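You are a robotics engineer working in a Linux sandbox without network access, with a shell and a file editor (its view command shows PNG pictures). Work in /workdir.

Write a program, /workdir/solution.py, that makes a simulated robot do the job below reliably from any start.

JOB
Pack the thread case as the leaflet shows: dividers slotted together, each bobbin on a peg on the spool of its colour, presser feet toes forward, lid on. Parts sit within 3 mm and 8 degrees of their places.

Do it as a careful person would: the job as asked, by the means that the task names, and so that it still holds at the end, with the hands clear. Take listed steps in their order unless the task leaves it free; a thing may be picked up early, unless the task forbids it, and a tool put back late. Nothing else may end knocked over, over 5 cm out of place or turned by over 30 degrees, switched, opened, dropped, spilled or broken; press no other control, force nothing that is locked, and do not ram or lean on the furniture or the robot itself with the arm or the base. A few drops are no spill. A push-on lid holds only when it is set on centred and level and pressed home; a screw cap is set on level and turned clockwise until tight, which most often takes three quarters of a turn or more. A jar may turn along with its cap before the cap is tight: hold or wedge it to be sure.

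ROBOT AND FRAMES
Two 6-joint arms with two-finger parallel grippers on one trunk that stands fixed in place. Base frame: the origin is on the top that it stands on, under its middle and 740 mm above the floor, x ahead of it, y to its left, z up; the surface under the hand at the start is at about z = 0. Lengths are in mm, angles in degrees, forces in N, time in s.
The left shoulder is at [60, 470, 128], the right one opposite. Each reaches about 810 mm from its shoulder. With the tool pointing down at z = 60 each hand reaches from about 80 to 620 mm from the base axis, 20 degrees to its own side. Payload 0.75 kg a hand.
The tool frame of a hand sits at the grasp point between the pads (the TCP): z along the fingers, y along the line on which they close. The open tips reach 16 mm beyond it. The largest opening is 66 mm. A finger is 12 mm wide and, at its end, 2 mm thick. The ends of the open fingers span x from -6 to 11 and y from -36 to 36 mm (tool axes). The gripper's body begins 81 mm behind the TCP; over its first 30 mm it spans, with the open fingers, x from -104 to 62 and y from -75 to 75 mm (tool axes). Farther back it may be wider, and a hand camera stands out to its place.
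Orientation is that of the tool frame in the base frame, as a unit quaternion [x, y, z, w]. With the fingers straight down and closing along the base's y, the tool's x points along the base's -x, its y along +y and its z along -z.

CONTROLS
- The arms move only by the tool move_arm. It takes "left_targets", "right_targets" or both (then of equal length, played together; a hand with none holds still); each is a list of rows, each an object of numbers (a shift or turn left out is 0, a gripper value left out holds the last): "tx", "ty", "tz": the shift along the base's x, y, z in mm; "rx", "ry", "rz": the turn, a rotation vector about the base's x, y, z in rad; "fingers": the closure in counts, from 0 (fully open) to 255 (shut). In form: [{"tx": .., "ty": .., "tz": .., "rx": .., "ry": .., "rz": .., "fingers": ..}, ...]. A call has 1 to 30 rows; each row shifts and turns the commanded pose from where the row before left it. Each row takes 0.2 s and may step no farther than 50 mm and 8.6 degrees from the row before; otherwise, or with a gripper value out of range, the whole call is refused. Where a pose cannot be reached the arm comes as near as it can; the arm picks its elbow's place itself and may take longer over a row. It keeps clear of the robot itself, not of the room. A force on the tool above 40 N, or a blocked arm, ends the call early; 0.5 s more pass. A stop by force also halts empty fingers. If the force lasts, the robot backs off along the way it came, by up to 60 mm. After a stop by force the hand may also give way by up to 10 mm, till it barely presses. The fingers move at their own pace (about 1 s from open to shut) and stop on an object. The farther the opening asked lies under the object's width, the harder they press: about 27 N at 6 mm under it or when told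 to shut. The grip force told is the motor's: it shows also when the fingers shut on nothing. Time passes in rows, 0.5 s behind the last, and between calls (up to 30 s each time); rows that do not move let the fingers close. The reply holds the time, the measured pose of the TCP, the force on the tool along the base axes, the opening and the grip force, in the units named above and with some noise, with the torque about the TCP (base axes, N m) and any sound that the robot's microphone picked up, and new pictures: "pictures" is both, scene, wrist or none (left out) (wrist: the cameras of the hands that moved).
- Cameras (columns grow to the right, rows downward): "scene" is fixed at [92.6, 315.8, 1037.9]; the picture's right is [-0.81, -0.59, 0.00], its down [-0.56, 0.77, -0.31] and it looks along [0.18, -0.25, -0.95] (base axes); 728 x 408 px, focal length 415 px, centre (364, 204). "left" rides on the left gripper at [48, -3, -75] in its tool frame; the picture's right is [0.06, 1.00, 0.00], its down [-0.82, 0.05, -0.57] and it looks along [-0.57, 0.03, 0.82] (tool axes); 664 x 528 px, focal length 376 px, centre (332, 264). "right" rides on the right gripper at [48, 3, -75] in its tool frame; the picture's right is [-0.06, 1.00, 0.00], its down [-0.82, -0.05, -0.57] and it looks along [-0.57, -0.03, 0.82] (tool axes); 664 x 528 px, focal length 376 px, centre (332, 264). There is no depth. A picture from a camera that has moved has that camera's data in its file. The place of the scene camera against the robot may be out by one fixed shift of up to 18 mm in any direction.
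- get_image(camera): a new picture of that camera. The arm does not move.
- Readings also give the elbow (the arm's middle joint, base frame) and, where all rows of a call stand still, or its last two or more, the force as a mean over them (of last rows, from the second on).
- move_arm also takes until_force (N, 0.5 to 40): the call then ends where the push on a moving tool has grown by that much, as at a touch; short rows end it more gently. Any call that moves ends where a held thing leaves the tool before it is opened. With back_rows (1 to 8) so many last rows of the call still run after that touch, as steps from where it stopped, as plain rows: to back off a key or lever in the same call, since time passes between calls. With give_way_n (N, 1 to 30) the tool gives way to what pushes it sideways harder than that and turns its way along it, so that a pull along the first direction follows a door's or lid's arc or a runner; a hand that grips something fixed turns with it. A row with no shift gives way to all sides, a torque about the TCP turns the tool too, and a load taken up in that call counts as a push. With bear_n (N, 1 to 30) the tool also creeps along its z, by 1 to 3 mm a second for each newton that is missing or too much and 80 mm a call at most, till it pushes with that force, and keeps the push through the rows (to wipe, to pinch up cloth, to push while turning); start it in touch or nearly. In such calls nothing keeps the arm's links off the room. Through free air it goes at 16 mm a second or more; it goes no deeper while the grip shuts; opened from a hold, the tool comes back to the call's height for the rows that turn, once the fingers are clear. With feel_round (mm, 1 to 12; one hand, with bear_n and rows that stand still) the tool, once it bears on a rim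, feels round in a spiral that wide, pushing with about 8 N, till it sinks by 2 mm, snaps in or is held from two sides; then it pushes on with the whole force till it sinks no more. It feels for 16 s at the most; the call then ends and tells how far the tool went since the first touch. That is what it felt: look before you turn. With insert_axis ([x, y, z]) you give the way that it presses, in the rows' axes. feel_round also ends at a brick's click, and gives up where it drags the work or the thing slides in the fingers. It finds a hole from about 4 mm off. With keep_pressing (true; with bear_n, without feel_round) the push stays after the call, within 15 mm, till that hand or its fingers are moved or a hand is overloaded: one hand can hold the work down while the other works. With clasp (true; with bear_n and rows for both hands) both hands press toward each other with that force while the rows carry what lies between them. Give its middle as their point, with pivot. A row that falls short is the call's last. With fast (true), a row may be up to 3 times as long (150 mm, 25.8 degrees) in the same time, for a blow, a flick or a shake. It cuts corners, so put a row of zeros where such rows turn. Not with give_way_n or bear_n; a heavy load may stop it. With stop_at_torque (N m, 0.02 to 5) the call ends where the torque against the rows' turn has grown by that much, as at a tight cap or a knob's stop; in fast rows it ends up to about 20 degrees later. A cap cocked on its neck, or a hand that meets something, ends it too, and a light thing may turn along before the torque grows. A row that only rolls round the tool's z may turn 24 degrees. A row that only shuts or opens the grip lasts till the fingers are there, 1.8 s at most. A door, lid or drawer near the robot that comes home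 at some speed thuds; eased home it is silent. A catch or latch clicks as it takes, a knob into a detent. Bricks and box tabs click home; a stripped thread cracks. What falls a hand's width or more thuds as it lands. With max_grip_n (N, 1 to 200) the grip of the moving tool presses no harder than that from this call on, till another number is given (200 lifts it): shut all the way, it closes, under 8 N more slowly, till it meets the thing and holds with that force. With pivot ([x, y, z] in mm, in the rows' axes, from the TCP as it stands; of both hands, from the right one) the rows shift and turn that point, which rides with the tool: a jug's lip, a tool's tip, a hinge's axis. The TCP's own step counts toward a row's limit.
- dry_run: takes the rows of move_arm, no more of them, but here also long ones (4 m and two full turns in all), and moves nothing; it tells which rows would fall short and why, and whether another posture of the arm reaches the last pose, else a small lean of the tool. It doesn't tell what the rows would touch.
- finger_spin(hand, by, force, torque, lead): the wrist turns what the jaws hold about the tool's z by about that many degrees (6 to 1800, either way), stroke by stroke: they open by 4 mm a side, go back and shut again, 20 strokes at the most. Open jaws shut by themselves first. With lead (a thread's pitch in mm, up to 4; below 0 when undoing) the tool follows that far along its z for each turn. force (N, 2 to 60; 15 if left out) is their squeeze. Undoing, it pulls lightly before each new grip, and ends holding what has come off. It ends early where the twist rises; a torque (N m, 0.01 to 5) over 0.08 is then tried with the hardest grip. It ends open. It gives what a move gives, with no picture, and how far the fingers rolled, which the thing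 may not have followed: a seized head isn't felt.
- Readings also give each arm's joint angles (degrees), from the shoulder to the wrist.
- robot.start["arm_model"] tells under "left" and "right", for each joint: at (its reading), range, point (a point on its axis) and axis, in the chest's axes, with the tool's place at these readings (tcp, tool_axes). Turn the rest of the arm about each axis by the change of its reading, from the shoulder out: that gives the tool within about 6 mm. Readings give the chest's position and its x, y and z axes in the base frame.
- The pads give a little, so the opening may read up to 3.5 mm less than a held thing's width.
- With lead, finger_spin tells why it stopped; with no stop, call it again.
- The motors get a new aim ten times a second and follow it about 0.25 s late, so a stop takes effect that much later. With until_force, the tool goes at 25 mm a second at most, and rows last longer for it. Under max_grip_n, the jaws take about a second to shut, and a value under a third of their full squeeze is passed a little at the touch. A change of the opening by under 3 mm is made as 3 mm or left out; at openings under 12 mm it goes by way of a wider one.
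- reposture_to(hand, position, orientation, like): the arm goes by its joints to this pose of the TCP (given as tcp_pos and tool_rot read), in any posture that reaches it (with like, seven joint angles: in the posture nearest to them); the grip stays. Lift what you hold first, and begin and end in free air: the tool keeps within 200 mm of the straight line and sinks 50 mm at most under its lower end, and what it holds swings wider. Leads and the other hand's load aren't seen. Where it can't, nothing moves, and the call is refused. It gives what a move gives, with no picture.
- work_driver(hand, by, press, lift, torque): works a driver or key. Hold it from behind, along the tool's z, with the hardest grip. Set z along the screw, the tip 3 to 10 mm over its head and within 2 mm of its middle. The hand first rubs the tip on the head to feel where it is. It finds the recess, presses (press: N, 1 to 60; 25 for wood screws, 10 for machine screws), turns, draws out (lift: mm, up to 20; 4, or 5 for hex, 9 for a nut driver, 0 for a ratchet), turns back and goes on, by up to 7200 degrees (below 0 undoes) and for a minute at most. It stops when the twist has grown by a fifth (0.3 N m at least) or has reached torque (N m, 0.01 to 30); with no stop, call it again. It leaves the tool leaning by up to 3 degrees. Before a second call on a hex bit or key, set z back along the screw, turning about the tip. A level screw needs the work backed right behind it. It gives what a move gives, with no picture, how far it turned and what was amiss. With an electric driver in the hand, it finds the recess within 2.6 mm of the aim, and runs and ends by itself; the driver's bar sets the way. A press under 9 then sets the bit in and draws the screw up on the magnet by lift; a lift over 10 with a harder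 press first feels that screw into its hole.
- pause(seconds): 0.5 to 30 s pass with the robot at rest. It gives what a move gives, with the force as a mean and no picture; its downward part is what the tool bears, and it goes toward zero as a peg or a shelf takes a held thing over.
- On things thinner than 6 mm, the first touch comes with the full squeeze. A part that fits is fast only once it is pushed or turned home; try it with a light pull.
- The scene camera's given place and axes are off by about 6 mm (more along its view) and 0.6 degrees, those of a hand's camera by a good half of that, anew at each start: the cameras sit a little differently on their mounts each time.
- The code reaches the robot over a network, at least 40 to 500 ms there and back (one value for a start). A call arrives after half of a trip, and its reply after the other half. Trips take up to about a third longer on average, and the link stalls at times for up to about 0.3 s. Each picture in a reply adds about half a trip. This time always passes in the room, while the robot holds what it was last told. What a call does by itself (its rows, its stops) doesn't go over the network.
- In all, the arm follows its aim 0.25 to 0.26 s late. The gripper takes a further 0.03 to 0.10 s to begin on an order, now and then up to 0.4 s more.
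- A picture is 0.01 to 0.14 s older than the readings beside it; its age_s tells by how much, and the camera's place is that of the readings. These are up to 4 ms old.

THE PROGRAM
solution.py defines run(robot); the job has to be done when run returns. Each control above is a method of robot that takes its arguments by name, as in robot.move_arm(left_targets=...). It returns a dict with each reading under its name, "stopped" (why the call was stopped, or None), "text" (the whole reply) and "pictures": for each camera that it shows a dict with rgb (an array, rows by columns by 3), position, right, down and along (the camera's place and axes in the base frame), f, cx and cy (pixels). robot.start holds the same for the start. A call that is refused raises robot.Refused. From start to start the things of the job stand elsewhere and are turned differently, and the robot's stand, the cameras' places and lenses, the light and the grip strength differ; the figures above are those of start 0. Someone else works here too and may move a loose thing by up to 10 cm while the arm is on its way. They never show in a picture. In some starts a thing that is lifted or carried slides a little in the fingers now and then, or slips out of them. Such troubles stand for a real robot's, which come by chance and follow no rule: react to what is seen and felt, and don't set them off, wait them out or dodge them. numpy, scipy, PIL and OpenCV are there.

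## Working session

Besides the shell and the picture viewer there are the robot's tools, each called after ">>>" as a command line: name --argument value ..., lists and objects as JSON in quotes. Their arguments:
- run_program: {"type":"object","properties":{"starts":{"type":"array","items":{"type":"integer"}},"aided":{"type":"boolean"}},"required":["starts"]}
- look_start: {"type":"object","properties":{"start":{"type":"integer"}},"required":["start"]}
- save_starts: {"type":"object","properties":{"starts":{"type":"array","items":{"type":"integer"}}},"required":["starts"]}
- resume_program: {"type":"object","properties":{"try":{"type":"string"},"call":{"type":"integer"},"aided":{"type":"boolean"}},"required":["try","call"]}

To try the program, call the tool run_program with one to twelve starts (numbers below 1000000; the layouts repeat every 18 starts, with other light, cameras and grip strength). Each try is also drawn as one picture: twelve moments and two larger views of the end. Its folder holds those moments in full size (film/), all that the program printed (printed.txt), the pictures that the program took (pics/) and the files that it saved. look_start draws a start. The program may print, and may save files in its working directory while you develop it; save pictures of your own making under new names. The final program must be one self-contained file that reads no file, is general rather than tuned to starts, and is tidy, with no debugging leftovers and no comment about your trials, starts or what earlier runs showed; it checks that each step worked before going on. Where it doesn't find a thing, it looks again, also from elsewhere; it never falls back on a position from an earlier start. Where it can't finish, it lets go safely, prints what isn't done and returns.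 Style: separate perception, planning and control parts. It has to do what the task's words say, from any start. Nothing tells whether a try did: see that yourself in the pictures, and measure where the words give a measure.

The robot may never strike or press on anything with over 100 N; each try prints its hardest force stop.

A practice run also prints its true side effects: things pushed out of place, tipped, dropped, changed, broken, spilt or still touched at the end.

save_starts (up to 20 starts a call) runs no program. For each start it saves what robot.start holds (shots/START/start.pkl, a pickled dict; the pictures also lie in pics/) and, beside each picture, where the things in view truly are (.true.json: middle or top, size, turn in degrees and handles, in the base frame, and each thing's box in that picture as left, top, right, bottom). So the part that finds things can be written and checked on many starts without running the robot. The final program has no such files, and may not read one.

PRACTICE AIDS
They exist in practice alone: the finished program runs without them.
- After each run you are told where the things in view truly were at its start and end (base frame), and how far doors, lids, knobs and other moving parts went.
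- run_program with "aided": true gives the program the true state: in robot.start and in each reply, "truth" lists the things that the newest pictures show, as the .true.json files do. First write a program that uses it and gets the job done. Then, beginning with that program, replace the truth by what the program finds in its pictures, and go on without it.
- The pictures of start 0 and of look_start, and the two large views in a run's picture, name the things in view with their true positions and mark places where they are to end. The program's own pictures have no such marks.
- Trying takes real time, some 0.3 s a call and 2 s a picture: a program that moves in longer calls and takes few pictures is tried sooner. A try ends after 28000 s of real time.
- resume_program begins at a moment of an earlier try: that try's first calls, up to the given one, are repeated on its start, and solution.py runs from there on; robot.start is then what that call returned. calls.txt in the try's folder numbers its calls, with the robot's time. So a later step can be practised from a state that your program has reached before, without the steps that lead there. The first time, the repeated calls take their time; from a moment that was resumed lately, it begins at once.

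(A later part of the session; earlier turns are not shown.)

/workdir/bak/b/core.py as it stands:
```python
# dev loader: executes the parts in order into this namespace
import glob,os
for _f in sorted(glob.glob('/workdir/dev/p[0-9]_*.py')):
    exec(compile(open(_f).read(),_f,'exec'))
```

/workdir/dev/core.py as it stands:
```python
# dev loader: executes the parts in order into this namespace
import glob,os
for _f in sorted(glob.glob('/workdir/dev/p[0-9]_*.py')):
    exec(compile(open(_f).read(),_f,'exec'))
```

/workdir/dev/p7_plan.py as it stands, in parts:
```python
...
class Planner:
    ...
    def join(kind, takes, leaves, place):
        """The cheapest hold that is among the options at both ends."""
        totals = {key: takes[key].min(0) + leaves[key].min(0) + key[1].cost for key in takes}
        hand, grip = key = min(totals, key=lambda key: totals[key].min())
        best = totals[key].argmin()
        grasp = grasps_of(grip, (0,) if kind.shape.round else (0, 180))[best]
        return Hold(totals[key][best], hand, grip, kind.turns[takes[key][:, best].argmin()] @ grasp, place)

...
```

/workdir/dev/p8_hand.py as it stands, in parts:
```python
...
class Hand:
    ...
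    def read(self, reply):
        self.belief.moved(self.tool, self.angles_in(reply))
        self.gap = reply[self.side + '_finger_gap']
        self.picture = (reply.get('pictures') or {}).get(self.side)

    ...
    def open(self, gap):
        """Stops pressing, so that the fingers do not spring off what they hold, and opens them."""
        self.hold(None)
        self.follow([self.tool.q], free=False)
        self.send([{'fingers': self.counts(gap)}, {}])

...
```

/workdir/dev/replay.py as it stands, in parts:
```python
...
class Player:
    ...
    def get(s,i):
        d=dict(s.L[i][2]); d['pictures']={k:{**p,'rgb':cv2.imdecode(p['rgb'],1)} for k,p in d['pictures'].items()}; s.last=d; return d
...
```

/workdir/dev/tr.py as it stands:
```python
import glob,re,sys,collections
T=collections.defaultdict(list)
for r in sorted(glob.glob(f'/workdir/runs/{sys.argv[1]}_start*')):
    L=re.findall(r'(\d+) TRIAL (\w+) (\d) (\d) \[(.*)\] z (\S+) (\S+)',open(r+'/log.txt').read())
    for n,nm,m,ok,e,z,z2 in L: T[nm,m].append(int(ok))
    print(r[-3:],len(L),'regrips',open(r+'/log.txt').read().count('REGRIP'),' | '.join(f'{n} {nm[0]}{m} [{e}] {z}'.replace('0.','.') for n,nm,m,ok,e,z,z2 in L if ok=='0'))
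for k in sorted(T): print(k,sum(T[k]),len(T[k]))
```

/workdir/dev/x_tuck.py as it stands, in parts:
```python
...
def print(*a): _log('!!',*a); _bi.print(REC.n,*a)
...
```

>>> run_program --starts '[108,110,119,93,75,83,96]' --aided true

```text
start 108: the program ran to its end; ended at 1092 s after 448 calls; force stops 0; side effects: none; picture: runs/026_start108/film.png
truly, at the start (base frame, mm): thread case middle [347.0, 40.0, 15.0], turned -92.0 degrees; long divider middle [446.0, 374.0, 22.0], turned -88.0 degrees; short divider middle [366.0, 372.0, 22.0], turned -88.0 degrees; short divider middle [406.0, 373.0, 22.0], turned -88.0 degrees; red spool middle [432.0, 192.0, 29.0], turned 88.0 degrees; bobbin peg middle [243.0, 43.0, 19.0], turned -1.0 degrees; red bobbin middle [299.0, 281.0, 30.0], turned -78.0 degrees; teal spool middle [328.0, 201.0, 29.0], turned -170.0 degrees; bobbin peg middle [313.0, -210.0, 19.0], turned 67.0 degrees; teal bobbin middle [275.0, 395.0, 30.0], turned -78.0 degrees; purple spool middle [117.0, 176.0, 29.0], turned -143.0 degrees; bobbin peg middle [241.0, 211.0, 19.0], turned -79.0 degrees; purple bobbin middle [287.0, 338.0, 30.0], turned -78.0 degrees; foot block middle [298.0, -285.0, 19.0], turned -78.0 degrees; gold presser foot middle [455.0, -80.0, 19.0], turned 175.0 degrees; white presser foot middle [181.0, -178.0, 19.0], turned 65.0 degrees
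truly, at the end (base frame, mm): thread case middle [357.0, 17.0, 15.0], turned -94.0 degrees; long divider middle [357.0, 17.0, 18.0], turned -94.0 degrees; short divider middle [362.0, 372.0, 22.0], turned -88.0 degrees; short divider middle [182.0, 96.0, 12.0], turned -30.0 degrees; red spool middle [432.0, 192.0, 29.0], turned 88.0 degrees; bobbin peg middle [243.0, 43.0, 19.0], turned -1.0 degrees; red bobbin middle [299.0, 281.0, 30.0], turned -78.0 degrees; teal spool middle [328.0, 201.0, 29.0], turned -170.0 degrees; bobbin peg middle [313.0, -210.0, 19.0], turned 67.0 degrees; teal bobbin middle [275.0, 395.0, 30.0], turned -78.0 degrees; purple spool middle [117.0, 176.0, 29.0], turned -143.0 degrees; bobbin peg middle [241.0, 211.0, 19.0], turned -79.0 degrees; purple bobbin middle [287.0, 338.0, 30.0], turned -78.0 degrees; foot block middle [298.0, -285.0, 19.0], turned -78.0 degrees; gold presser foot middle [455.0, -80.0, 19.0], turned 175.0 degrees; white presser foot middle [181.0, -178.0, 19.0], turned 65.0 degrees
448 pics 116 cpu 119 real 1405 MB 230

start 110: the program ran to its end; ended at 1130 s after 462 calls; force stops 0; side effects: none; picture: runs/026_start110/film.png
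truly, at the start (base frame, mm): thread case middle [290.0, -8.0, 15.0], turned -93.0 degrees; long divider middle [423.0, 295.0, 22.0], turned -105.0 degrees; short divider middle [346.0, 316.0, 22.0], turned -105.0 degrees; short divider middle [384.0, 306.0, 22.0], turned -105.0 degrees; red spool middle [359.0, 161.0, 29.0], turned -87.0 degrees; bobbin peg middle [434.0, -113.0, 19.0], turned -127.0 degrees; red bobbin middle [267.0, 207.0, 30.0], turned -84.0 degrees; teal spool middle [220.0, 409.0, 29.0], turned -134.0 degrees; bobbin peg middle [404.0, -26.0, 19.0], turned 154.0 degrees; teal bobbin middle [254.0, 322.0, 30.0], turned -84.0 degrees; purple spool middle [170.0, 101.0, 29.0], turned 105.0 degrees; bobbin peg middle [282.0, 143.0, 19.0], turned -136.0 degrees; purple bobbin middle [261.0, 264.0, 30.0], turned -84.0 degrees; foot block middle [260.0, -347.0, 19.0], turned 163.0 degrees; gold presser foot middle [141.0, -230.0, 19.0], turned 15.0 degrees; white presser foot middle [349.0, -407.0, 19.0], turned 180.0 degrees
truly, at the end (base frame, mm): thread case middle [286.0, -29.0, 15.0], turned -92.0 degrees; long divider middle [286.0, -29.0, 18.0], turned -92.0 degrees; short divider middle [345.0, 316.0, 22.0], turned -105.0 degrees; short divider middle [74.0, 155.0, 12.0], turned 150.0 degrees; red spool middle [359.0, 161.0, 29.0], turned -87.0 degrees; bobbin peg middle [434.0, -113.0, 19.0], turned -127.0 degrees; red bobbin middle [267.0, 207.0, 30.0], turned -84.0 degrees; bobbin peg middle [404.0, -26.0, 19.0], turned 154.0 degrees; teal bobbin middle [254.0, 322.0, 30.0], turned -84.0 degrees; purple spool middle [170.0, 101.0, 29.0], turned 105.0 degrees; bobbin peg middle [282.0, 143.0, 19.0], turned -136.0 degrees; purple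 bobbin middle [261.0, 264.0, 30.0], turned -84.0 degrees; foot block middle [260.0, -347.0, 19.0], turned 163.0 degrees; gold presser foot middle [141.0, -230.0, 19.0], turned 15.0 degrees; white presser foot middle [349.0, -407.0, 19.0], turned 180.0 degrees; black presser foot middle [146.0, -33.0, 19.0], turned 38.0 degrees
462 pics 121 cpu 117 real 1438 MB 229

start 119: the program ran to its end; ended at 1125 s after 459 calls; force stops 0; side effects: none; picture: runs/026_start119/film.png
truly, at the start (base frame, mm): thread case middle [235.0, -126.0, 15.0], turned -7.0 degrees; long divider middle [436.0, 226.0, 22.0], turned -96.0 degrees; short divider middle [356.0, 234.0, 22.0], turned -96.0 degrees; short divider middle [396.0, 230.0, 22.0], turned -96.0 degrees; red spool middle [444.0, 379.0, 29.0], turned -137.0 degrees; bobbin peg middle [266.0, 249.0, 19.0], turned -168.0 degrees; red bobbin middle [203.0, 143.0, 30.0], turned -72.0 degrees; teal spool middle [211.0, 15.0, 29.0], turned -171.0 degrees; bobbin peg middle [297.0, 44.0, 19.0], turned 119.0 degrees; teal bobbin middle [168.0, 253.0, 30.0], turned -72.0 degrees; purple spool middle [362.0, 28.0, 29.0], turned -30.0 degrees; bobbin peg middle [427.0, 67.0, 19.0], turned 137.0 degrees; purple bobbin middle [185.0, 198.0, 30.0], turned -72.0 degrees; foot block middle [229.0, -343.0, 19.0], turned 98.0 degrees; gold presser foot middle [200.0, -443.0, 19.0], turned 113.0 degrees; white presser foot middle [127.0, -270.0, 19.0], turned 106.0 degrees
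truly, at the end (base frame, mm): thread case middle [237.0, -132.0, 15.0], turned -5.0 degrees; long divider middle [237.0, -131.0, 18.0], turned 175.0 degrees; short divider middle [427.0, -198.0, 12.0], turned 61.0 degrees; short divider middle [393.0, 231.0, 22.0], turned -96.0 degrees; red spool middle [444.0, 379.0, 29.0], turned -137.0 degrees; bobbin peg middle [266.0, 249.0, 19.0], turned -168.0 degrees; red bobbin middle [203.0, 143.0, 30.0], turned -72.0 degrees; teal spool middle [211.0, 15.0, 29.0], turned -171.0 degrees; bobbin peg middle [297.0, 44.0, 19.0], turned 119.0 degrees; teal bobbin middle [168.0, 253.0, 30.0], turned -72.0 degrees; purple spool middle [362.0, 28.0, 29.0], turned -30.0 degrees; bobbin peg middle [427.0, 67.0, 19.0], turned 137.0 degrees; purple bobbin middle [185.0, 198.0, 30.0], turned -72.0 degrees; foot block middle [229.0, -343.0, 19.0], turned 98.0 degrees; gold presser foot middle [200.0, -443.0, 19.0], turned 113.0 degrees; white presser foot middle [127.0, -270.0, 19.0], turned 106.0 degrees
459 pics 120 cpu 112 real 1459 MB 224

start 93: the program ran to its end; ended at 1246 s after 495 calls; force stops 0; side effects: none; picture: runs/026_start93/film.png
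truly, at the start (base frame, mm): thread case middle [376.0, 26.0, 15.0], turned 89.0 degrees; long divider middle [518.0, 330.0, 22.0], turned -90.0 degrees; short divider middle [438.0, 330.0, 22.0], turned -90.0 degrees; short divider middle [478.0, 330.0, 22.0], turned -90.0 degrees; red spool middle [470.0, 450.0, 29.0], turned 65.0 degrees; bobbin peg middle [255.0, 165.0, 19.0], turned -120.0 degrees; red bobbin middle [174.0, 191.0, 30.0], turned -65.0 degrees; teal spool middle [329.0, 271.0, 29.0], turned -123.0 degrees; bobbin peg middle [496.0, 61.0, 29.0], turned -94.0 degrees; teal bobbin middle [125.0, 296.0, 30.0], turned -65.0 degrees; purple spool middle [369.0, 424.0, 29.0], turned 79.0 degrees; bobbin peg middle [506.0, 187.0, 19.0], turned -152.0 degrees; purple bobbin middle [149.0, 243.0, 30.0], turned -65.0 degrees; foot block middle [44.0, -164.0, 19.0], turned -165.0 degrees; gold presser foot middle [253.0, -111.0, 19.0], turned 173.0 degrees; white presser foot middle [260.0, 63.0, 19.0], turned 148.0 degrees
truly, at the end (base frame, mm): thread case middle [363.0, 25.0, 15.0], turned 89.0 degrees; long divider middle [363.0, 25.0, 18.0], turned -91.0 degrees; short divider middle [340.0, 192.0, 12.0], turned -1.0 degrees; short divider middle [476.0, 330.0, 22.0], turned -90.0 degrees; red spool middle [470.0, 450.0, 29.0], turned 65.0 degrees; bobbin peg middle [255.0, 165.0, 19.0], turned -120.0 degrees; red bobbin middle [174.0, 191.0, 30.0], turned -65.0 degrees; teal spool middle [329.0, 271.0, 29.0], turned -123.0 degrees; bobbin peg middle [496.0, 61.0, 29.0], turned -94.0 degrees; teal bobbin middle [125.0, 296.0, 30.0], turned -65.0 degrees; purple spool middle [369.0, 424.0, 29.0], turned 79.0 degrees; bobbin peg middle [506.0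, 187.0, 19.0], turned -152.0 degrees; purple bobbin middle [149.0, 243.0, 30.0], turned -65.0 degrees; foot block middle [44.0, -164.0, 19.0], turned -165.0 degrees; gold presser foot middle [253.0, -111.0, 19.0], turned 173.0 degrees; white presser foot middle [260.0, 63.0, 19.0], turned 148.0 degrees
495 pics 127 cpu 112 real 1505 MB 230

start 75: the program ran to its end; ended at 1412 s after 523 calls; force stops 0; side effects: none; picture: runs/026_start75/film.png
truly, at the start (base frame, mm): thread case middle [376.0, 26.0, 15.0], turned 89.0 degrees; long divider middle [518.0, 330.0, 22.0], turned -90.0 degrees; short divider middle [438.0, 330.0, 22.0], turned -90.0 degrees; short divider middle [478.0, 330.0, 22.0], turned -90.0 degrees; red spool middle [470.0, 450.0, 29.0], turned 65.0 degrees; bobbin peg middle [255.0, 165.0, 19.0], turned -120.0 degrees; red bobbin middle [174.0, 191.0, 30.0], turned -65.0 degrees; teal spool middle [329.0, 271.0, 29.0], turned -123.0 degrees; bobbin peg middle [496.0, 61.0, 29.0], turned -94.0 degrees; teal bobbin middle [125.0, 296.0, 30.0], turned -65.0 degrees; purple spool middle [369.0, 424.0, 29.0], turned 79.0 degrees; bobbin peg middle [506.0, 187.0, 19.0], turned -152.0 degrees; purple bobbin middle [149.0, 243.0, 30.0], turned -65.0 degrees; foot block middle [44.0, -164.0, 19.0], turned -165.0 degrees; gold presser foot middle [253.0, -111.0, 19.0], turned 173.0 degrees; white presser foot middle [260.0, 63.0, 19.0], turned 148.0 degrees
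truly, at the end (base frame, mm): thread case middle [348.0, 26.0, 15.0], turned 87.0 degrees; long divider middle [348.0, 26.0, 18.0], turned -93.0 degrees; short divider middle [334.0, 189.0, 12.0], turned 177.0 degrees; short divider middle [476.0, 330.0, 22.0], turned -90.0 degrees; red spool middle [470.0, 450.0, 29.0], turned 65.0 degrees; bobbin peg middle [255.0, 165.0, 19.0], turned -120.0 degrees; red bobbin middle [174.0, 191.0, 30.0], turned -65.0 degrees; teal spool middle [329.0, 271.0, 29.0], turned -123.0 degrees; bobbin peg middle [496.0, 61.0, 29.0], turned -94.0 degrees; teal bobbin middle [125.0, 296.0, 30.0], turned -65.0 degrees; purple spool middle [369.0, 424.0, 29.0], turned 79.0 degrees; bobbin peg middle [506.0, 187.0, 19.0], turned -152.0 degrees; purple bobbin middle [149.0, 243.0, 30.0], turned -65.0 degrees; foot block middle [44.0, -164.0, 19.0], turned -165.0 degrees; gold presser foot middle [253.0, -111.0, 19.0], turned 173.0 degrees; white presser foot middle [260.0, 63.0, 19.0], turned 148.0 degrees
285 the long divider does not go home
310 the long divider does not go home
323 the long divider is not where it was
523 pics 137 cpu 119 real 1675 MB 231

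start 83: the program ran to its end; ended at 1152 s after 470 calls; force stops 0; side effects: none; picture: runs/026_start83/film.png
truly, at the start (base frame, mm): thread case middle [235.0, -126.0, 15.0], turned -7.0 degrees; long divider middle [436.0, 226.0, 22.0], turned -96.0 degrees; short divider middle [356.0, 234.0, 22.0], turned -96.0 degrees; short divider middle [396.0, 230.0, 22.0], turned -96.0 degrees; red spool middle [444.0, 379.0, 29.0], turned -137.0 degrees; bobbin peg middle [266.0, 249.0, 19.0], turned -168.0 degrees; red bobbin middle [203.0, 143.0, 30.0], turned -72.0 degrees; teal spool middle [211.0, 15.0, 29.0], turned -171.0 degrees; bobbin peg middle [297.0, 44.0, 19.0], turned 119.0 degrees; teal bobbin middle [168.0, 253.0, 30.0], turned -72.0 degrees; purple spool middle [362.0, 28.0, 29.0], turned -30.0 degrees; bobbin peg middle [427.0, 67.0, 19.0], turned 137.0 degrees; purple bobbin middle [185.0, 198.0, 30.0], turned -72.0 degrees; foot block middle [229.0, -343.0, 19.0], turned 98.0 degrees; gold presser foot middle [200.0, -443.0, 19.0], turned 113.0 degrees; white presser foot middle [127.0, -270.0, 19.0], turned 106.0 degrees
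truly, at the end (base frame, mm): thread case middle [240.0, -145.0, 15.0], turned -8.0 degrees; long divider middle [240.0, -145.0, 18.0], turned 172.0 degrees; short divider middle [157.0, 67.0, 12.0], turned -89.0 degrees; short divider middle [395.0, 230.0, 22.0], turned -96.0 degrees; red spool middle [444.0, 379.0, 29.0], turned -137.0 degrees; red bobbin middle [203.0, 143.0, 30.0], turned -72.0 degrees; teal spool middle [211.0, 15.0, 29.0], turned -171.0 degrees; bobbin peg middle [297.0, 44.0, 19.0], turned 119.0 degrees; teal bobbin middle [168.0, 253.0, 30.0], turned -72.0 degrees; purple spool middle [362.0, 28.0, 29.0], turned -30.0 degrees; bobbin peg middle [427.0, 67.0, 19.0], turned 137.0 degrees; purple bobbin middle [185.0, 198.0, 30.0], turned -72.0 degrees; foot block middle [229.0, -343.0, 19.0], turned 98.0 degrees; gold presser foot middle [200.0, -443.0, 19.0], turned 113.0 degrees; white presser foot middle [127.0, -270.0, 19.0], turned 106.0 degrees; black presser foot middle [290.0, -425.0, 19.0], turned -62.0 degrees
328 the short divider is not where it was
470 pics 126 cpu 126 real 1475 MB 224

start 96: the program ran to its end; ended at 1274 s after 470 calls; force stops 0; side effects: none; picture: runs/026_start96/film.png
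truly, at the start (base frame, mm): thread case middle [330.0, -3.0, 15.0], turned -89.0 degrees; long divider middle [484.0, 234.0, 22.0], turned -103.0 degrees; short divider middle [406.0, 252.0, 22.0], turned -103.0 degrees; short divider middle [445.0, 243.0, 22.0], turned -103.0 degrees; red spool middle [634.0, 256.0, 29.0], turned -45.0 degrees; bobbin peg middle [521.0, 99.0, 19.0], turned -124.0 degrees; red bobbin middle [276.0, 195.0, 30.0], turned -78.0 degrees; teal spool middle [45.0, 197.0, 29.0], turned -89.0 degrees; bobbin peg middle [181.0, 38.0, 19.0], turned -58.0 degrees; teal bobbin middle [252.0, 309.0, 30.0], turned -78.0 degrees; purple spool middle [103.0, 26.0, 29.0], turned 146.0 degrees; bobbin peg middle [318.0, -280.0, 19.0], turned 117.0 degrees; purple bobbin middle [264.0, 252.0, 30.0], turned -78.0 degrees; foot block middle [389.0, -236.0, 19.0], turned -90.0 degrees; gold presser foot middle [213.0, -111.0, 19.0], turned 114.0 degrees; white presser foot middle [147.0, -48.0, 19.0], turned -62.0 degrees
truly, at the end (base frame, mm): thread case middle [323.0, -6.0, 15.0], turned -89.0 degrees; long divider middle [324.0, -6.0, 18.0], turned 91.0 degrees; short divider middle [185.0, 129.0, 12.0], turned -180.0 degrees; short divider middle [443.0, 244.0, 22.0], turned -103.0 degrees; red spool middle [634.0, 256.0, 29.0], turned -45.0 degrees; bobbin peg middle [521.0, 99.0, 19.0], turned -124.0 degrees; teal spool middle [45.0, 197.0, 29.0], turned -89.0 degrees; bobbin peg middle [181.0, 38.0, 19.0], turned -58.0 degrees; purple spool middle [103.0, 26.0, 29.0], turned 146.0 degrees; bobbin peg middle [318.0, -280.0, 19.0], turned 117.0 degrees; foot block middle [389.0, -236.0, 19.0], turned -90.0 degrees; gold presser foot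 middle [213.0, -111.0, 19.0], turned 114.0 degrees; white presser foot middle [147.0, -48.0, 19.0], turned -62.0 degrees; black presser foot middle [454.0, -283.0, 19.0], turned 93.0 degrees; oil bottle middle [294.0, -390.0, 39.0], turned -61.0 degrees; pin tin middle [150.0, -356.0, 23.0], turned 73.0 degrees
154 the long divider is not where it was
208 the long divider is not where it was
265 the long divider is not where it was
470 pics 130 cpu 122 real 1553 MB 226
```

```bash
cd /workdir/dev; python tr.py 026
```

```text
108 27 regrips 8 176 l1 [1.3 -.6 -.1] 13.1
110 27 regrips 9 34 l0 [1.1 .0 .1] 23.5 | 105 l0 [1.0 -.9 .1] 19.4
119 27 regrips 9 95 l0 [.7 -1.0 .0] 9.0 | 144 l1 [.2 1.0 -.2] 1.1 | 245 l2 [-.8 -.5 .3] 19.1 | 366 s0 [-1.0 -.5 .1] 19.5
t75 27 regrips 9 93 l0 [1.1 .5 .3] 19.1 | 236 l2 [.8 .7 -.1] 13.2
t83 26 regrips 10 157 l0 [.2 -.0 .0] 14.2 | 184 l2 [-.3 .1 -.0] 1.1 | 316 s0 [-.9 -.1 -.3] 21.8
t93 27 regrips 10 40 l1 [1.3 .1 -.0] 12.0 | 187 l2 [-.9 .4 .2] 9.7 | 344 s2 [-.5 -.7 -.1] 8.3 | 453 s1 [.7 .0 .2] 8.2
t96 25 regrips 10 47 l0 [.6 .5 .0] 11.5 | 226 l1 [-.2 -.7 .0] 1.1 | 255 l2 [-.2 -.7 .0] 1.8 | 299 s1 [-.1 -1.0 -.3] 21.7
('long', '0') 27 33
('long', '1') 31 35
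('long', '2') 30 35
('shor', '0') 26 28
('shor', '1') 25 27
('shor', '2') 27 28
```

```bash
cd /workdir/dev; for a in "119 132 146" "83 172 186" "96 214 228" "108 168 177" "93 180 188" "93 337 345"; do set -- $a; echo "== $1"; ./lg 026_start$1 $2 $3 | cut -c1-120; done; cat tr3.py
```

```text
== 119
132 wiggle miss [-.7 -.2 -.6] F [-5.0 24.0 -1.5]
133 g miss [-1.0 .1 -.4] F [.6 -7.5 2.9]
134 g miss [-.4 -.2 2.4] F [-4.6 25.5 2.6]
134 TRIAL long 2 1 [.2 1.0 -.2] z 4.0 -.1
135 g miss [.1 1.0 -1.4] F [-.4 1.5 -6.2]
136 m long divider .66 .45 w14 [.2 0 .7 -.1 -1.0 0]
136 m case .53 .84 w7 [-.9 .8 .1 0 .1 -.1]
136 true-est [.3 -.1 -1.4]
137 m long divider .68 .43 w14 [0 0 0 0 0 0]
137 m case .53 .83 w5 [.1 .3 .1 0 0 0]
137 true-est [.4 .3 -1.9]
139 settle 1 [-.3 .2 -.7] [-.2 .6 -.9]
142 wiggle miss [2.5 .5 2.3] F [-3.0 23.5 -.2]
143 g miss [2.4 -.9 5.6] F [2.3 -13.4 8.1]
144 wiggle miss [.2 -1.1 5.4] F [-.9 3.5 3.6]
144 TRIAL long 1 0 [.2 1.0 -.2] z 10.1 10.1
145 g miss [-.3 1.0 -1.1] F [-.6 .7 -6.5]
146 m long divider .48 .52 w13 [1.1 0 2.1 .1 -3.8 0]
== 83
173 settle 1 [.3 -.8 .7]
175 g miss [-.2 .4 -2.0] F [-.3 .5 -6.7]
175 picked gap 3.1 [-.1 0 -1.0 0 0 0]
177 m long divider .41 .13 w5 [-.3 -.1 .1 .3 .3 -.2]
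177 m case .54 .79 w2 [-3.1 .2 -2.3 .4 .1 -1.2]
177 true-est [2.2 0 -2.3]
178 m long divider .43 .18 w5 [-.3 0 .2 .1 .2 0]
178 m case .52 .77 w2 [-.3 0 -.5 .1 0 0]
178 true-est [2.1 -.3 -2.3]
179 settle 0 [0 -.7 -.5] [.1 -.3 .4]
182 wiggle miss [.6 .9 .8] F [.5 .3 -2.0]
183 g miss [.4 -.1 6.1] F [.1 .7 7.4]
184 wiggle miss [-.3 -.8 5.5] F [-1.7 6.9 5.3]
184 TRIAL long 2 0 [-.3 .1 0] z 10.1 10.1
185 g miss [.6 -.1 -.5] F [-1.1 2.6 -6.1]
186 m long divider .47 .28 w6 [.9 .1 .9 .1 -3.5 0]
== 96
216 settle 2 [-.7 .4 -1.0]
218 g miss [1.0 -1.2 -1.0] F [.8 1.2 -7.1]
218 picked gap 3.0 [0 0 .6 0 .3 0]
219 m long divider .35 .50 w10 [-.3 -.2 .1 -.6 .1 .1]
219 m case .54 .86 w4 [-1.7 -1.8 -2.3 -.1 .3 .1]
219 true-est [.8 -14.5 -1.0]
220 m long divider .36 .55 w10 [.1 0 -.1 0 -.3 0]
220 m case .51 .79 w3 [.1 .5 .9 0 -.1 0]
220 true-est [1.1 -14.8 -.3]
221 settle 0 [.4 .3 .1] [.1 .3 .9]
224 wiggle miss [-1.8 -1.8 -1.2] F [8.6 -14.4 -2.2]
225 g miss [-1.1 -2.7 5.8] F [2.6 -5.5 11.8]
226 wiggle miss [.1 -3.0 5.6] F [-1.7 .4 3.8]
226 TRIAL long 1 0 [-.2 -.7 0] z 10.1 10.2
227 g miss [-1.7 1.5 -1.7] F [-.6 .2 -5.3]
228 m long divider .36 .68 w10 [-.5 .1 1.4 .4 2.7 -.1]
== 108
168 m long divider .60 .66 w9 [-.2 0 .2 0 1.3 0]
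168 m case .45 .82 w3 [3.6 .1 .2 0 0 -.2]
168 true-est [.4 -.2 -1.9]
169 m long divider .60 .68 w9 [0 0 .1 0 .1 0]
169 m case .49 .75 w3 [.1 .2 -.2 0 0 0]
169 true-est [.1 .2 -2.7]
171 settle 1 [.8 0 -.3] [.9 0 -.1]
174 wiggle miss [0 -.5 .3] F [-5.8 9.5 .4]
175 g miss [.2 -.5 8.9] F [-.6 .9 13.3]
176 wiggle miss [.6 -.8 8.6] F [4.2 -4.1 7.3]
176 TRIAL long 1 0 [1.3 -.6 -.1] z 13.1 13.1
177 g miss [-1.8 2.5 -8.5] F [.5 -.1 -9.5]
== 93
180 m long divider .63 .38 w9 [0 0 0 0 0 0]
180 m case .54 .75 w4 [-.2 -.1 -.1 0 .1 0]
180 true-est [-.1 -1.0 -3.0]
182 settle 1 [.6 -.2 .6] [.7 -.2 1.4]
185 wiggle miss [.8 -1.1 1.2] F [9.9 -13.9 -1.2]
186 g miss [.7 -.9 5.3] F [3.0 -4.0 7.3]
187 wiggle miss [.9 -.2 5.2] F [7.7 -10.2 4.8]
187 TRIAL long 2 0 [-.9 .4 .2] z 9.7 9.7
188 g miss [.3 .1 -.9] F [.8 -.1 -6.0]
== 93
337 m short divider .50 .33 w10 [.1 0 0 0 -.2 0]
337 m case .52 .76 w7 [.6 .6 -.3 0 -.2 -.1]
337 true-est [.1 .2 .1]
338 m short divider .50 .33 w10 [0 0 -.1 0 -.1 0]
338 m case .50 .76 w6 [.1 0 .1 0 0 0]
338 true-est [-.5 -.1 -.1]
339 settle 0 [0 -.1 1.3] [0 0 1.3]
342 wiggle miss [-2.0 0 .8] F [-8.6 15.1 -1.6]
343 g miss [-2.2 -.3 5.2] F [-9.7 14.7 5.5]
344 wiggle miss [-.9 -1.1 3.7] F [6.7 -14.9 2.0]
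344 TRIAL shor 2 0 [-.5 -.7 -.1] z 8.3 8.3
345 g miss [-.4 1.5 .8] F [-.5 .7 -4.5]
from replay import *
import re
rows=[]
for r in sorted(glob.glob(f'/workdir/runs/{sys.argv[1]}_start*')):
    run=r.split('/')[-1]; L=Player(run).L
    for n,nm,m,ok,e,z,z2 in re.findall(r'(\d+) TRIAL (\w+) (\d) (\d) \[(.*)\] z (\S+) (\S+)',open(r+'/log.txt').read()):
        n=int(n)
        if m=='2': continue
        rowsof=lambda i:len(L[i][1].get('left_targets') or L[i][1].get('right_targets') or [])
        i=next(i for i in range(n,n-12,-1) if rowsof(i)==30); side='left' if 'left_targets' in L[i][1] else 'right'
        X=Rotation.from_quat(L[i][2][side+'_tool_rot']).as_matrix()[:2,0]*(-1 if m=='0' else 1); out=[]; c0=None
        for j in (i-1,i,i+1):
            T=L[j][2]['truth']; c=[t for t in T if 'case' in t['name']][0]; a=np.radians(c['yaw']+90*(nm=='shor')); R=np.array([[np.cos(a),np.sin(a)],[-np.sin(a),np.cos(a)]]); c0=c0 or c
            d=[(R@(np.array(t['centre'][:2])-c['centre'][:2])-(0,33.5*(nm=='shor')),t) for t in T if t['name'].startswith(nm)]
            p,t=min(d,key=lambda x:abs(x[0]).max()); s=np.sign(R[0]@X); out+=[p[0]*s,p[1],t['foot_top_z'][0],t['foot_top_z'][1]-24]
        out.append(s*R[0]@(np.array(c['centre'][:2])-c0['centre'][:2]))
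        good=ok=='1' or [t for t in L[n][2]['truth'] if t['name'].startswith(nm) and t['foot_top_z']==[6,30]]
        rows.append((bool(good),nm=='long',*out))
        if not good: print(run[-3:],n,nm[0]+m,'start %.1f %.1f z %d %d | mid %.1f %.1f z %d %d | end %.1f %.1f z %d %d | case %.1f'%tuple(out))
a=np.array(rows,float)
for l in (1,0): x=a[(a[:,0]==1)&(a[:,1]==l),2:]; print('ok',len(x),x.mean(0).round(1),x.std(0).round(1))
```

```bash
cd /workdir/dev; cat > t.py <<'E'
from replay import *
import re
for r in sorted(glob.glob(f'/workdir/runs/026_start*')):
    run=r.split('/')[-1]; L=Player(run).L
    for n,nm,m,ok,e,z,z2 in re.findall(r'(\d+) TRIAL (\w+) (\d) (\d) \[(.*)\] z (\S+) (\S+)',open(r+'/log.txt').read()):
        n=int(n)
        if ok=='1': continue
        rowsof=lambda i:len(L[i][1].get('left_targets') or L[i][1].get('right_targets') or [])
        i=next(i for i in range(n,n-12,-1) if rowsof(i)==30)-1; side='left' if 'left_targets' in L[i][1] else 'right'
        X=Rotation.from_quat(L[i][2][side+'_tool_rot']).as_matrix()[:2,0]*-1; out=[]; c0=None
        for j in (i-1,i,i+1,i+2,n):
            T=L[j][2]['truth']; c=[t for t in T if 'case' in t['name']][0]; a=np.radians(c['yaw']+90*(nm=='shor')); R=np.array([[np.cos(a),np.sin(a)],[-np.sin(a),np.cos(a)]]); c0=c0 or c
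            d=[(R@(np.array(t['centre'][:2])-c['centre'][:2])-(0,33.5*(nm=='shor')),t) for t in T if t['name'].startswith(nm)]
            p,t=min(d,key=lambda x:abs(x[0]).max()); s=np.sign(R[0]@X); out.append('%.0f %.0f y%d z %d %d'%(p[0]*s,p[1],(t['yaw']-c['yaw']+45)%90-45,t['foot_top_z'][0],t['foot_top_z'][1]-24))
        print(run[-3:],n,nm[0]+m,' | '.join(out))
E
python t.py
```

```text
108 176 l1 1 -2 y0 z 33 40 | 1 -3 y-1 z 28 29 | 1 -4 y-1 z 23 30 | 0 -1 y-1 z 15 28 | -1 -1 y-1 z 9 28
110 34 l0 1 2 y0 z 31 40 | 1 3 y0 z 28 28 | 1 4 y0 z 28 28 | 1 4 y0 z 28 28 | 1 4 y0 z 28 28
110 105 l0 0 -1 y0 z 30 38 | 3 0 y0 z 28 30 | 4 -3 y0 z 15 31 | 4 -1 y0 z 14 34 | 4 -1 y0 z 14 34
119 95 l0 -2 2 y-1 z 28 31 | -0 0 y0 z 29 30 | -0 -1 y0 z 23 28 | -1 -1 y0 z 21 28 | -0 0 y0 z 7 21
119 144 l1 -1 5 y-1 z 32 39 | -4 5 y0 z 24 31 | -4 5 y1 z 22 30 | -4 2 y0 z 20 30 | -2 -1 y0 z 6 30
119 245 l2 -1 1 y0 z 33 42 | 1 -1 y1 z 24 33 | 0 0 y0 z 23 24 | -0 1 y0 z 25 25 | -0 1 y0 z 25 25
119 366 s0 -2 -1 y0 z 34 40 | -3 -1 y-1 z 26 30 | -1 -0 y0 z 26 28 | -0 1 y0 z 25 26 | -0 1 y0 z 25 26
t75 93 l0 -2 3 y0 z 31 41 | 1 3 y0 z 28 34 | 2 2 y-1 z 23 30 | 0 1 y-1 z 20 30 | 0 1 y-1 z 20 30
t75 236 l2 0 2 y0 z 33 42 | 0 1 y-1 z 28 29 | 0 2 y-1 z 20 28 | 0 1 y-1 z 18 28 | 0 1 y-1 z 9 28
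t83 157 l0 -3 1 y0 z 31 40 | -1 1 y0 z 27 31 | -0 -1 y0 z 19 28 | -0 0 y0 z 15 28 | -1 -1 y0 z 9 28
t83 184 l2 1 0 y0 z 33 40 | 0 0 y1 z 29 29 | 4 1 y0 z 17 30 | 1 1 y0 z 16 31 | 1 1 y0 z 6 29
t83 316 s0 -0 -1 y0 z 33 43 | 1 -1 y-1 z 27 36 | 3 -1 y0 z 28 30 | 3 0 y0 z 26 31 | 3 0 y0 z 26 31
t93 40 l1 -3 4 y0 z 30 40 | -4 2 y0 z 22 33 | -5 3 y1 z 18 30 | -4 0 y0 z 16 30 | -5 0 y0 z 6 30
t93 187 l2 1 -0 y1 z 34 41 | -0 -1 y0 z 24 31 | 1 0 y0 z 23 24 | -0 1 y0 z 21 23 | -3 0 y1 z 6 30
t93 344 s2 -1 -0 y0 z 33 48 | 1 0 y0 z 23 36 | 1 -0 y1 z 22 28 | -0 0 y0 z 23 27 | 1 0 y0 z 9 27
t93 453 s1 0 -3 y1 z 32 44 | 0 -2 y1 z 25 37 | 1 -2 y0 z 24 28 | -1 1 y0 z 25 28 | 0 2 y0 z 12 26
t96 47 l0 0 0 y1 z 33 42 | 1 1 y0 z 27 33 | 1 -0 y0 z 18 30 | 0 0 y0 z 16 29 | 0 0 y0 z 9 27
t96 226 l1 -15 3 y0 z 34 44 | -15 2 y0 z 22 33 | -14 3 y0 z 22 31 | -17 -2 y0 z 14 31 | -18 0 y0 z 6 32
t96 255 l2 -16 0 y0 z 37 41 | -12 -0 y0 z 26 31 | -11 1 y1 z 20 31 | -13 1 y0 z 19 31 | -16 -2 y0 z 6 32
t96 299 s1 -1 3 y0 z 31 40 | -3 -0 y0 z 26 35 | 1 0 y-1 z 27 28 | 1 -3 y-1 z 28 28 | 1 -3 y-1 z 28 28
```

```bash
cd /workdir/dev; ./lg 026_start96 198 215 | cut -c1-150; python show.py 026_start96 0.6 "208:long" "213:long" "214:long" 2>&1 | tail -2
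```

```text
198 m long divider .59 .61 w12 [0 0 -.1 0 -.1 0]
202 settle 3 [-1.2 .8 -1.4] [-.7 .8 -.2]
203 g miss [1.6 -.9 2.3] F [-2.5 .1 10.1]
203 opening +14
207 m long divider .30 .38 w15 [-.2 .3 1.3 .1 .1 -.2]
207 put off [-.6 -1.2 .2 .1 -.2]
207 REGRIP
207 PICK long divider left cost .1 [161.2 249.4 -.5] grip [0 0 14.0] 0 lean 0 to case
208 m long divider False .22 -.24 w10 
208 !! the long divider is not where it was
209 g miss [-.4 .1 -.9] F [.2 .7 -5.1]
210 find long divider 1 .89 [(.89, 160, 256, 0)]
211 find long divider 1 1.04 [(1.04, 161, 265, 0)]
211 PICK long divider left cost .2 [161.0 267.9 -.6] grip [0 0 14.0] 0 lean 7 to case
212 m long divider .25 .33 w11 [.1 0 0 0 0 .1]
213 m long divider .29 .44 w12 SHIFT .29/294>.29/296 [-3.2 .9 -.5 .8 -.2 -.2]
                                                              ~~~~~~^^^^^^^
TypeError: 'NoneType' object is not subscriptable
```

View /workdir/v/a.png

```text
The path /workdir/v/a.png does not exist. Please provide a valid path.
```

```bash
cd /workdir/dev; mkdir -p ../v; python show.py 026_start96 0.7 "207:long" "208:long" "211:long" "212:long" 2>&1 | tail -2
```

```text
      ~~~~~~~~~~~~~~~~~~~~~~~~~~~~~~~~~~~~^^^
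IndexError: list index out of range
```

View /workdir/v/a.png

```text
The path /workdir/v/a.png does not exist. Please provide a valid path.
```

```bash
cd /workdir/dev; cat show.py; python show.py 026_start96 0.7 "207:long" "208:long" "212:long" "213:long" 2>&1 | tail -2
```

```text
# show.py RUN scale n[:name] ...  : pictures of those calls with the fitted edges (name: zoom on that thing)
from replay import *
os.system("rm -f /workdir/v/a.png"); run=sys.argv[1]; k=float(sys.argv[2]); p=Player(run); O=[]; f=open(f'/workdir/runs/{run}/ovl.pkl','rb'); ims=[]
try:
    while 1: O.append(pickle.load(f))
except EOFError: pass
for a in sys.argv[3:]:
    n,_,name=a.partition(':'); n=int(n); d=p.get(n); im=(255*(pic(d)['rgb']/255.)**.75).astype(np.uint8); mine=[o for o in O if o[0]==n]
    box=np.array([0,0,im.shape[1],im.shape[0]],float); kk=k
    if name:
        h=[o[3] for o in mine if name in o[1]][0]; c=(h.min(0)+h.max(0))/2; r=np.ptp(h,axis=0).max()*.9; box=np.r_[c-r*1.26,c+r*1.26]; box[1],box[3]=c[1]-r,c[1]+r; kk=k*528/(2*r)
    im=cv2.warpAffine(im,np.array([[kk,0,-box[0]*kk],[0,kk,-box[1]*kk]],float),(int((box[2]-box[0])*kk),int((box[3]-box[1])*kk)),flags=cv2.INTER_CUBIC if kk>1 else cv2.INTER_LINEAR)
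    for i,o in enumerate(mine):
        for q in (o[2]-box[:2])*kk: cv2.circle(im,(int(q[0]*16),int(q[1]*16)),8,[(0,255,255),(255,255,0),(255,0,255),(0,255,0)][i%4],-1,cv2.LINE_AA,4)
    ims.append(im if 'scene' in d['pictures'] else np.ascontiguousarray(im[::-1,::-1]))
montage(ims,min(len(ims),max(1,int(2000/(664*k)))),'/workdir/v/a.png',sys.argv[3:])
```

View /workdir/v/a.png

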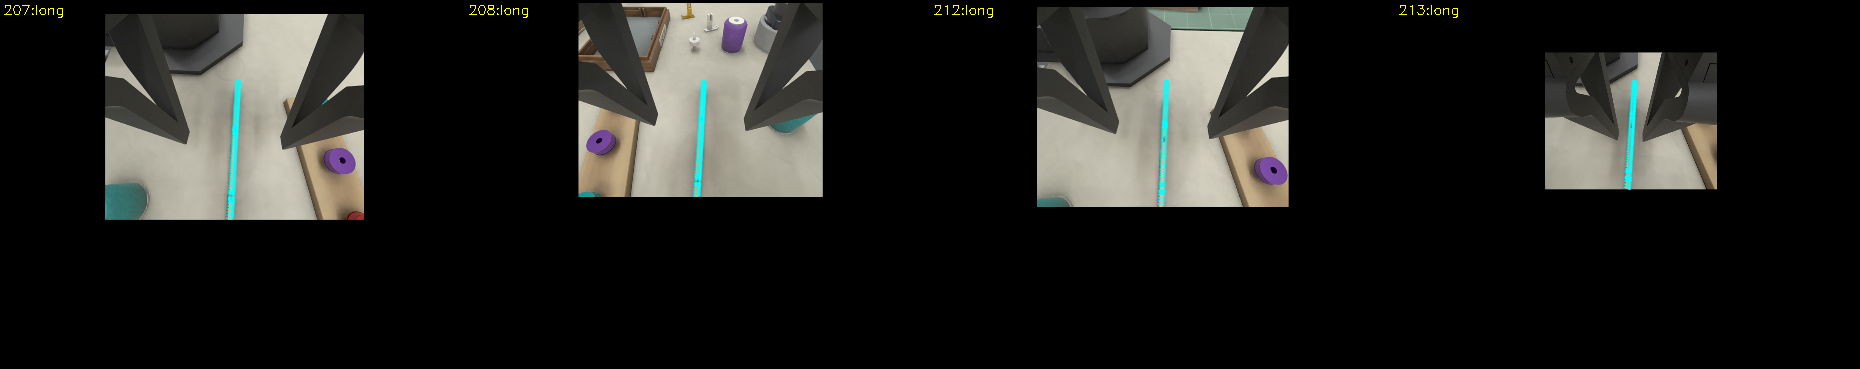

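```bash
cd /workdir/runs; for r in 01[4-9]_start* 02*_start*; do [ -f $r/log.txt ] && awk -v r=$r '/PICK/{p=$3" "$4; n++} /picked/{k=$1} /STOPPED/&&!/force/{print r, $1, "after", $1-k, p, "pick#", n, substr($0,index($0,"STOPPED")+8,50)}' $r/log.txt; done; for r in 020 022 023 024 025 026; do echo $r $(cat ${r}_start*/log.txt | grep -c picked); done
```

```text
019_start43 351 after 1 foot block pick# 20 stopped in row 3 (left hand): the held thing left 
022_start84 94 after 16 red spool pick# 5 stopped in row 5 (left hand): the held thing left 
022_start86 97 after 1 teal spool pick# 5 stopped in row 5 (left hand): the held thing left 
022_start88 78 after 18 red spool pick# 4 stopped in row 5 (left hand): the held thing left 
022_start88 437 after 38 lid right pick# 21 stopped in row 5 (right hand): the held thing left
024_start109 105 after 1 teal spool pick# 5 stopped in row 12 (left hand): the held thing left
024_start112 386 after 21 black foot pick# 20 stopped in row 5 (right hand): the held thing left
020 132
022 173
023 179
024 159
025 86
026 74
```

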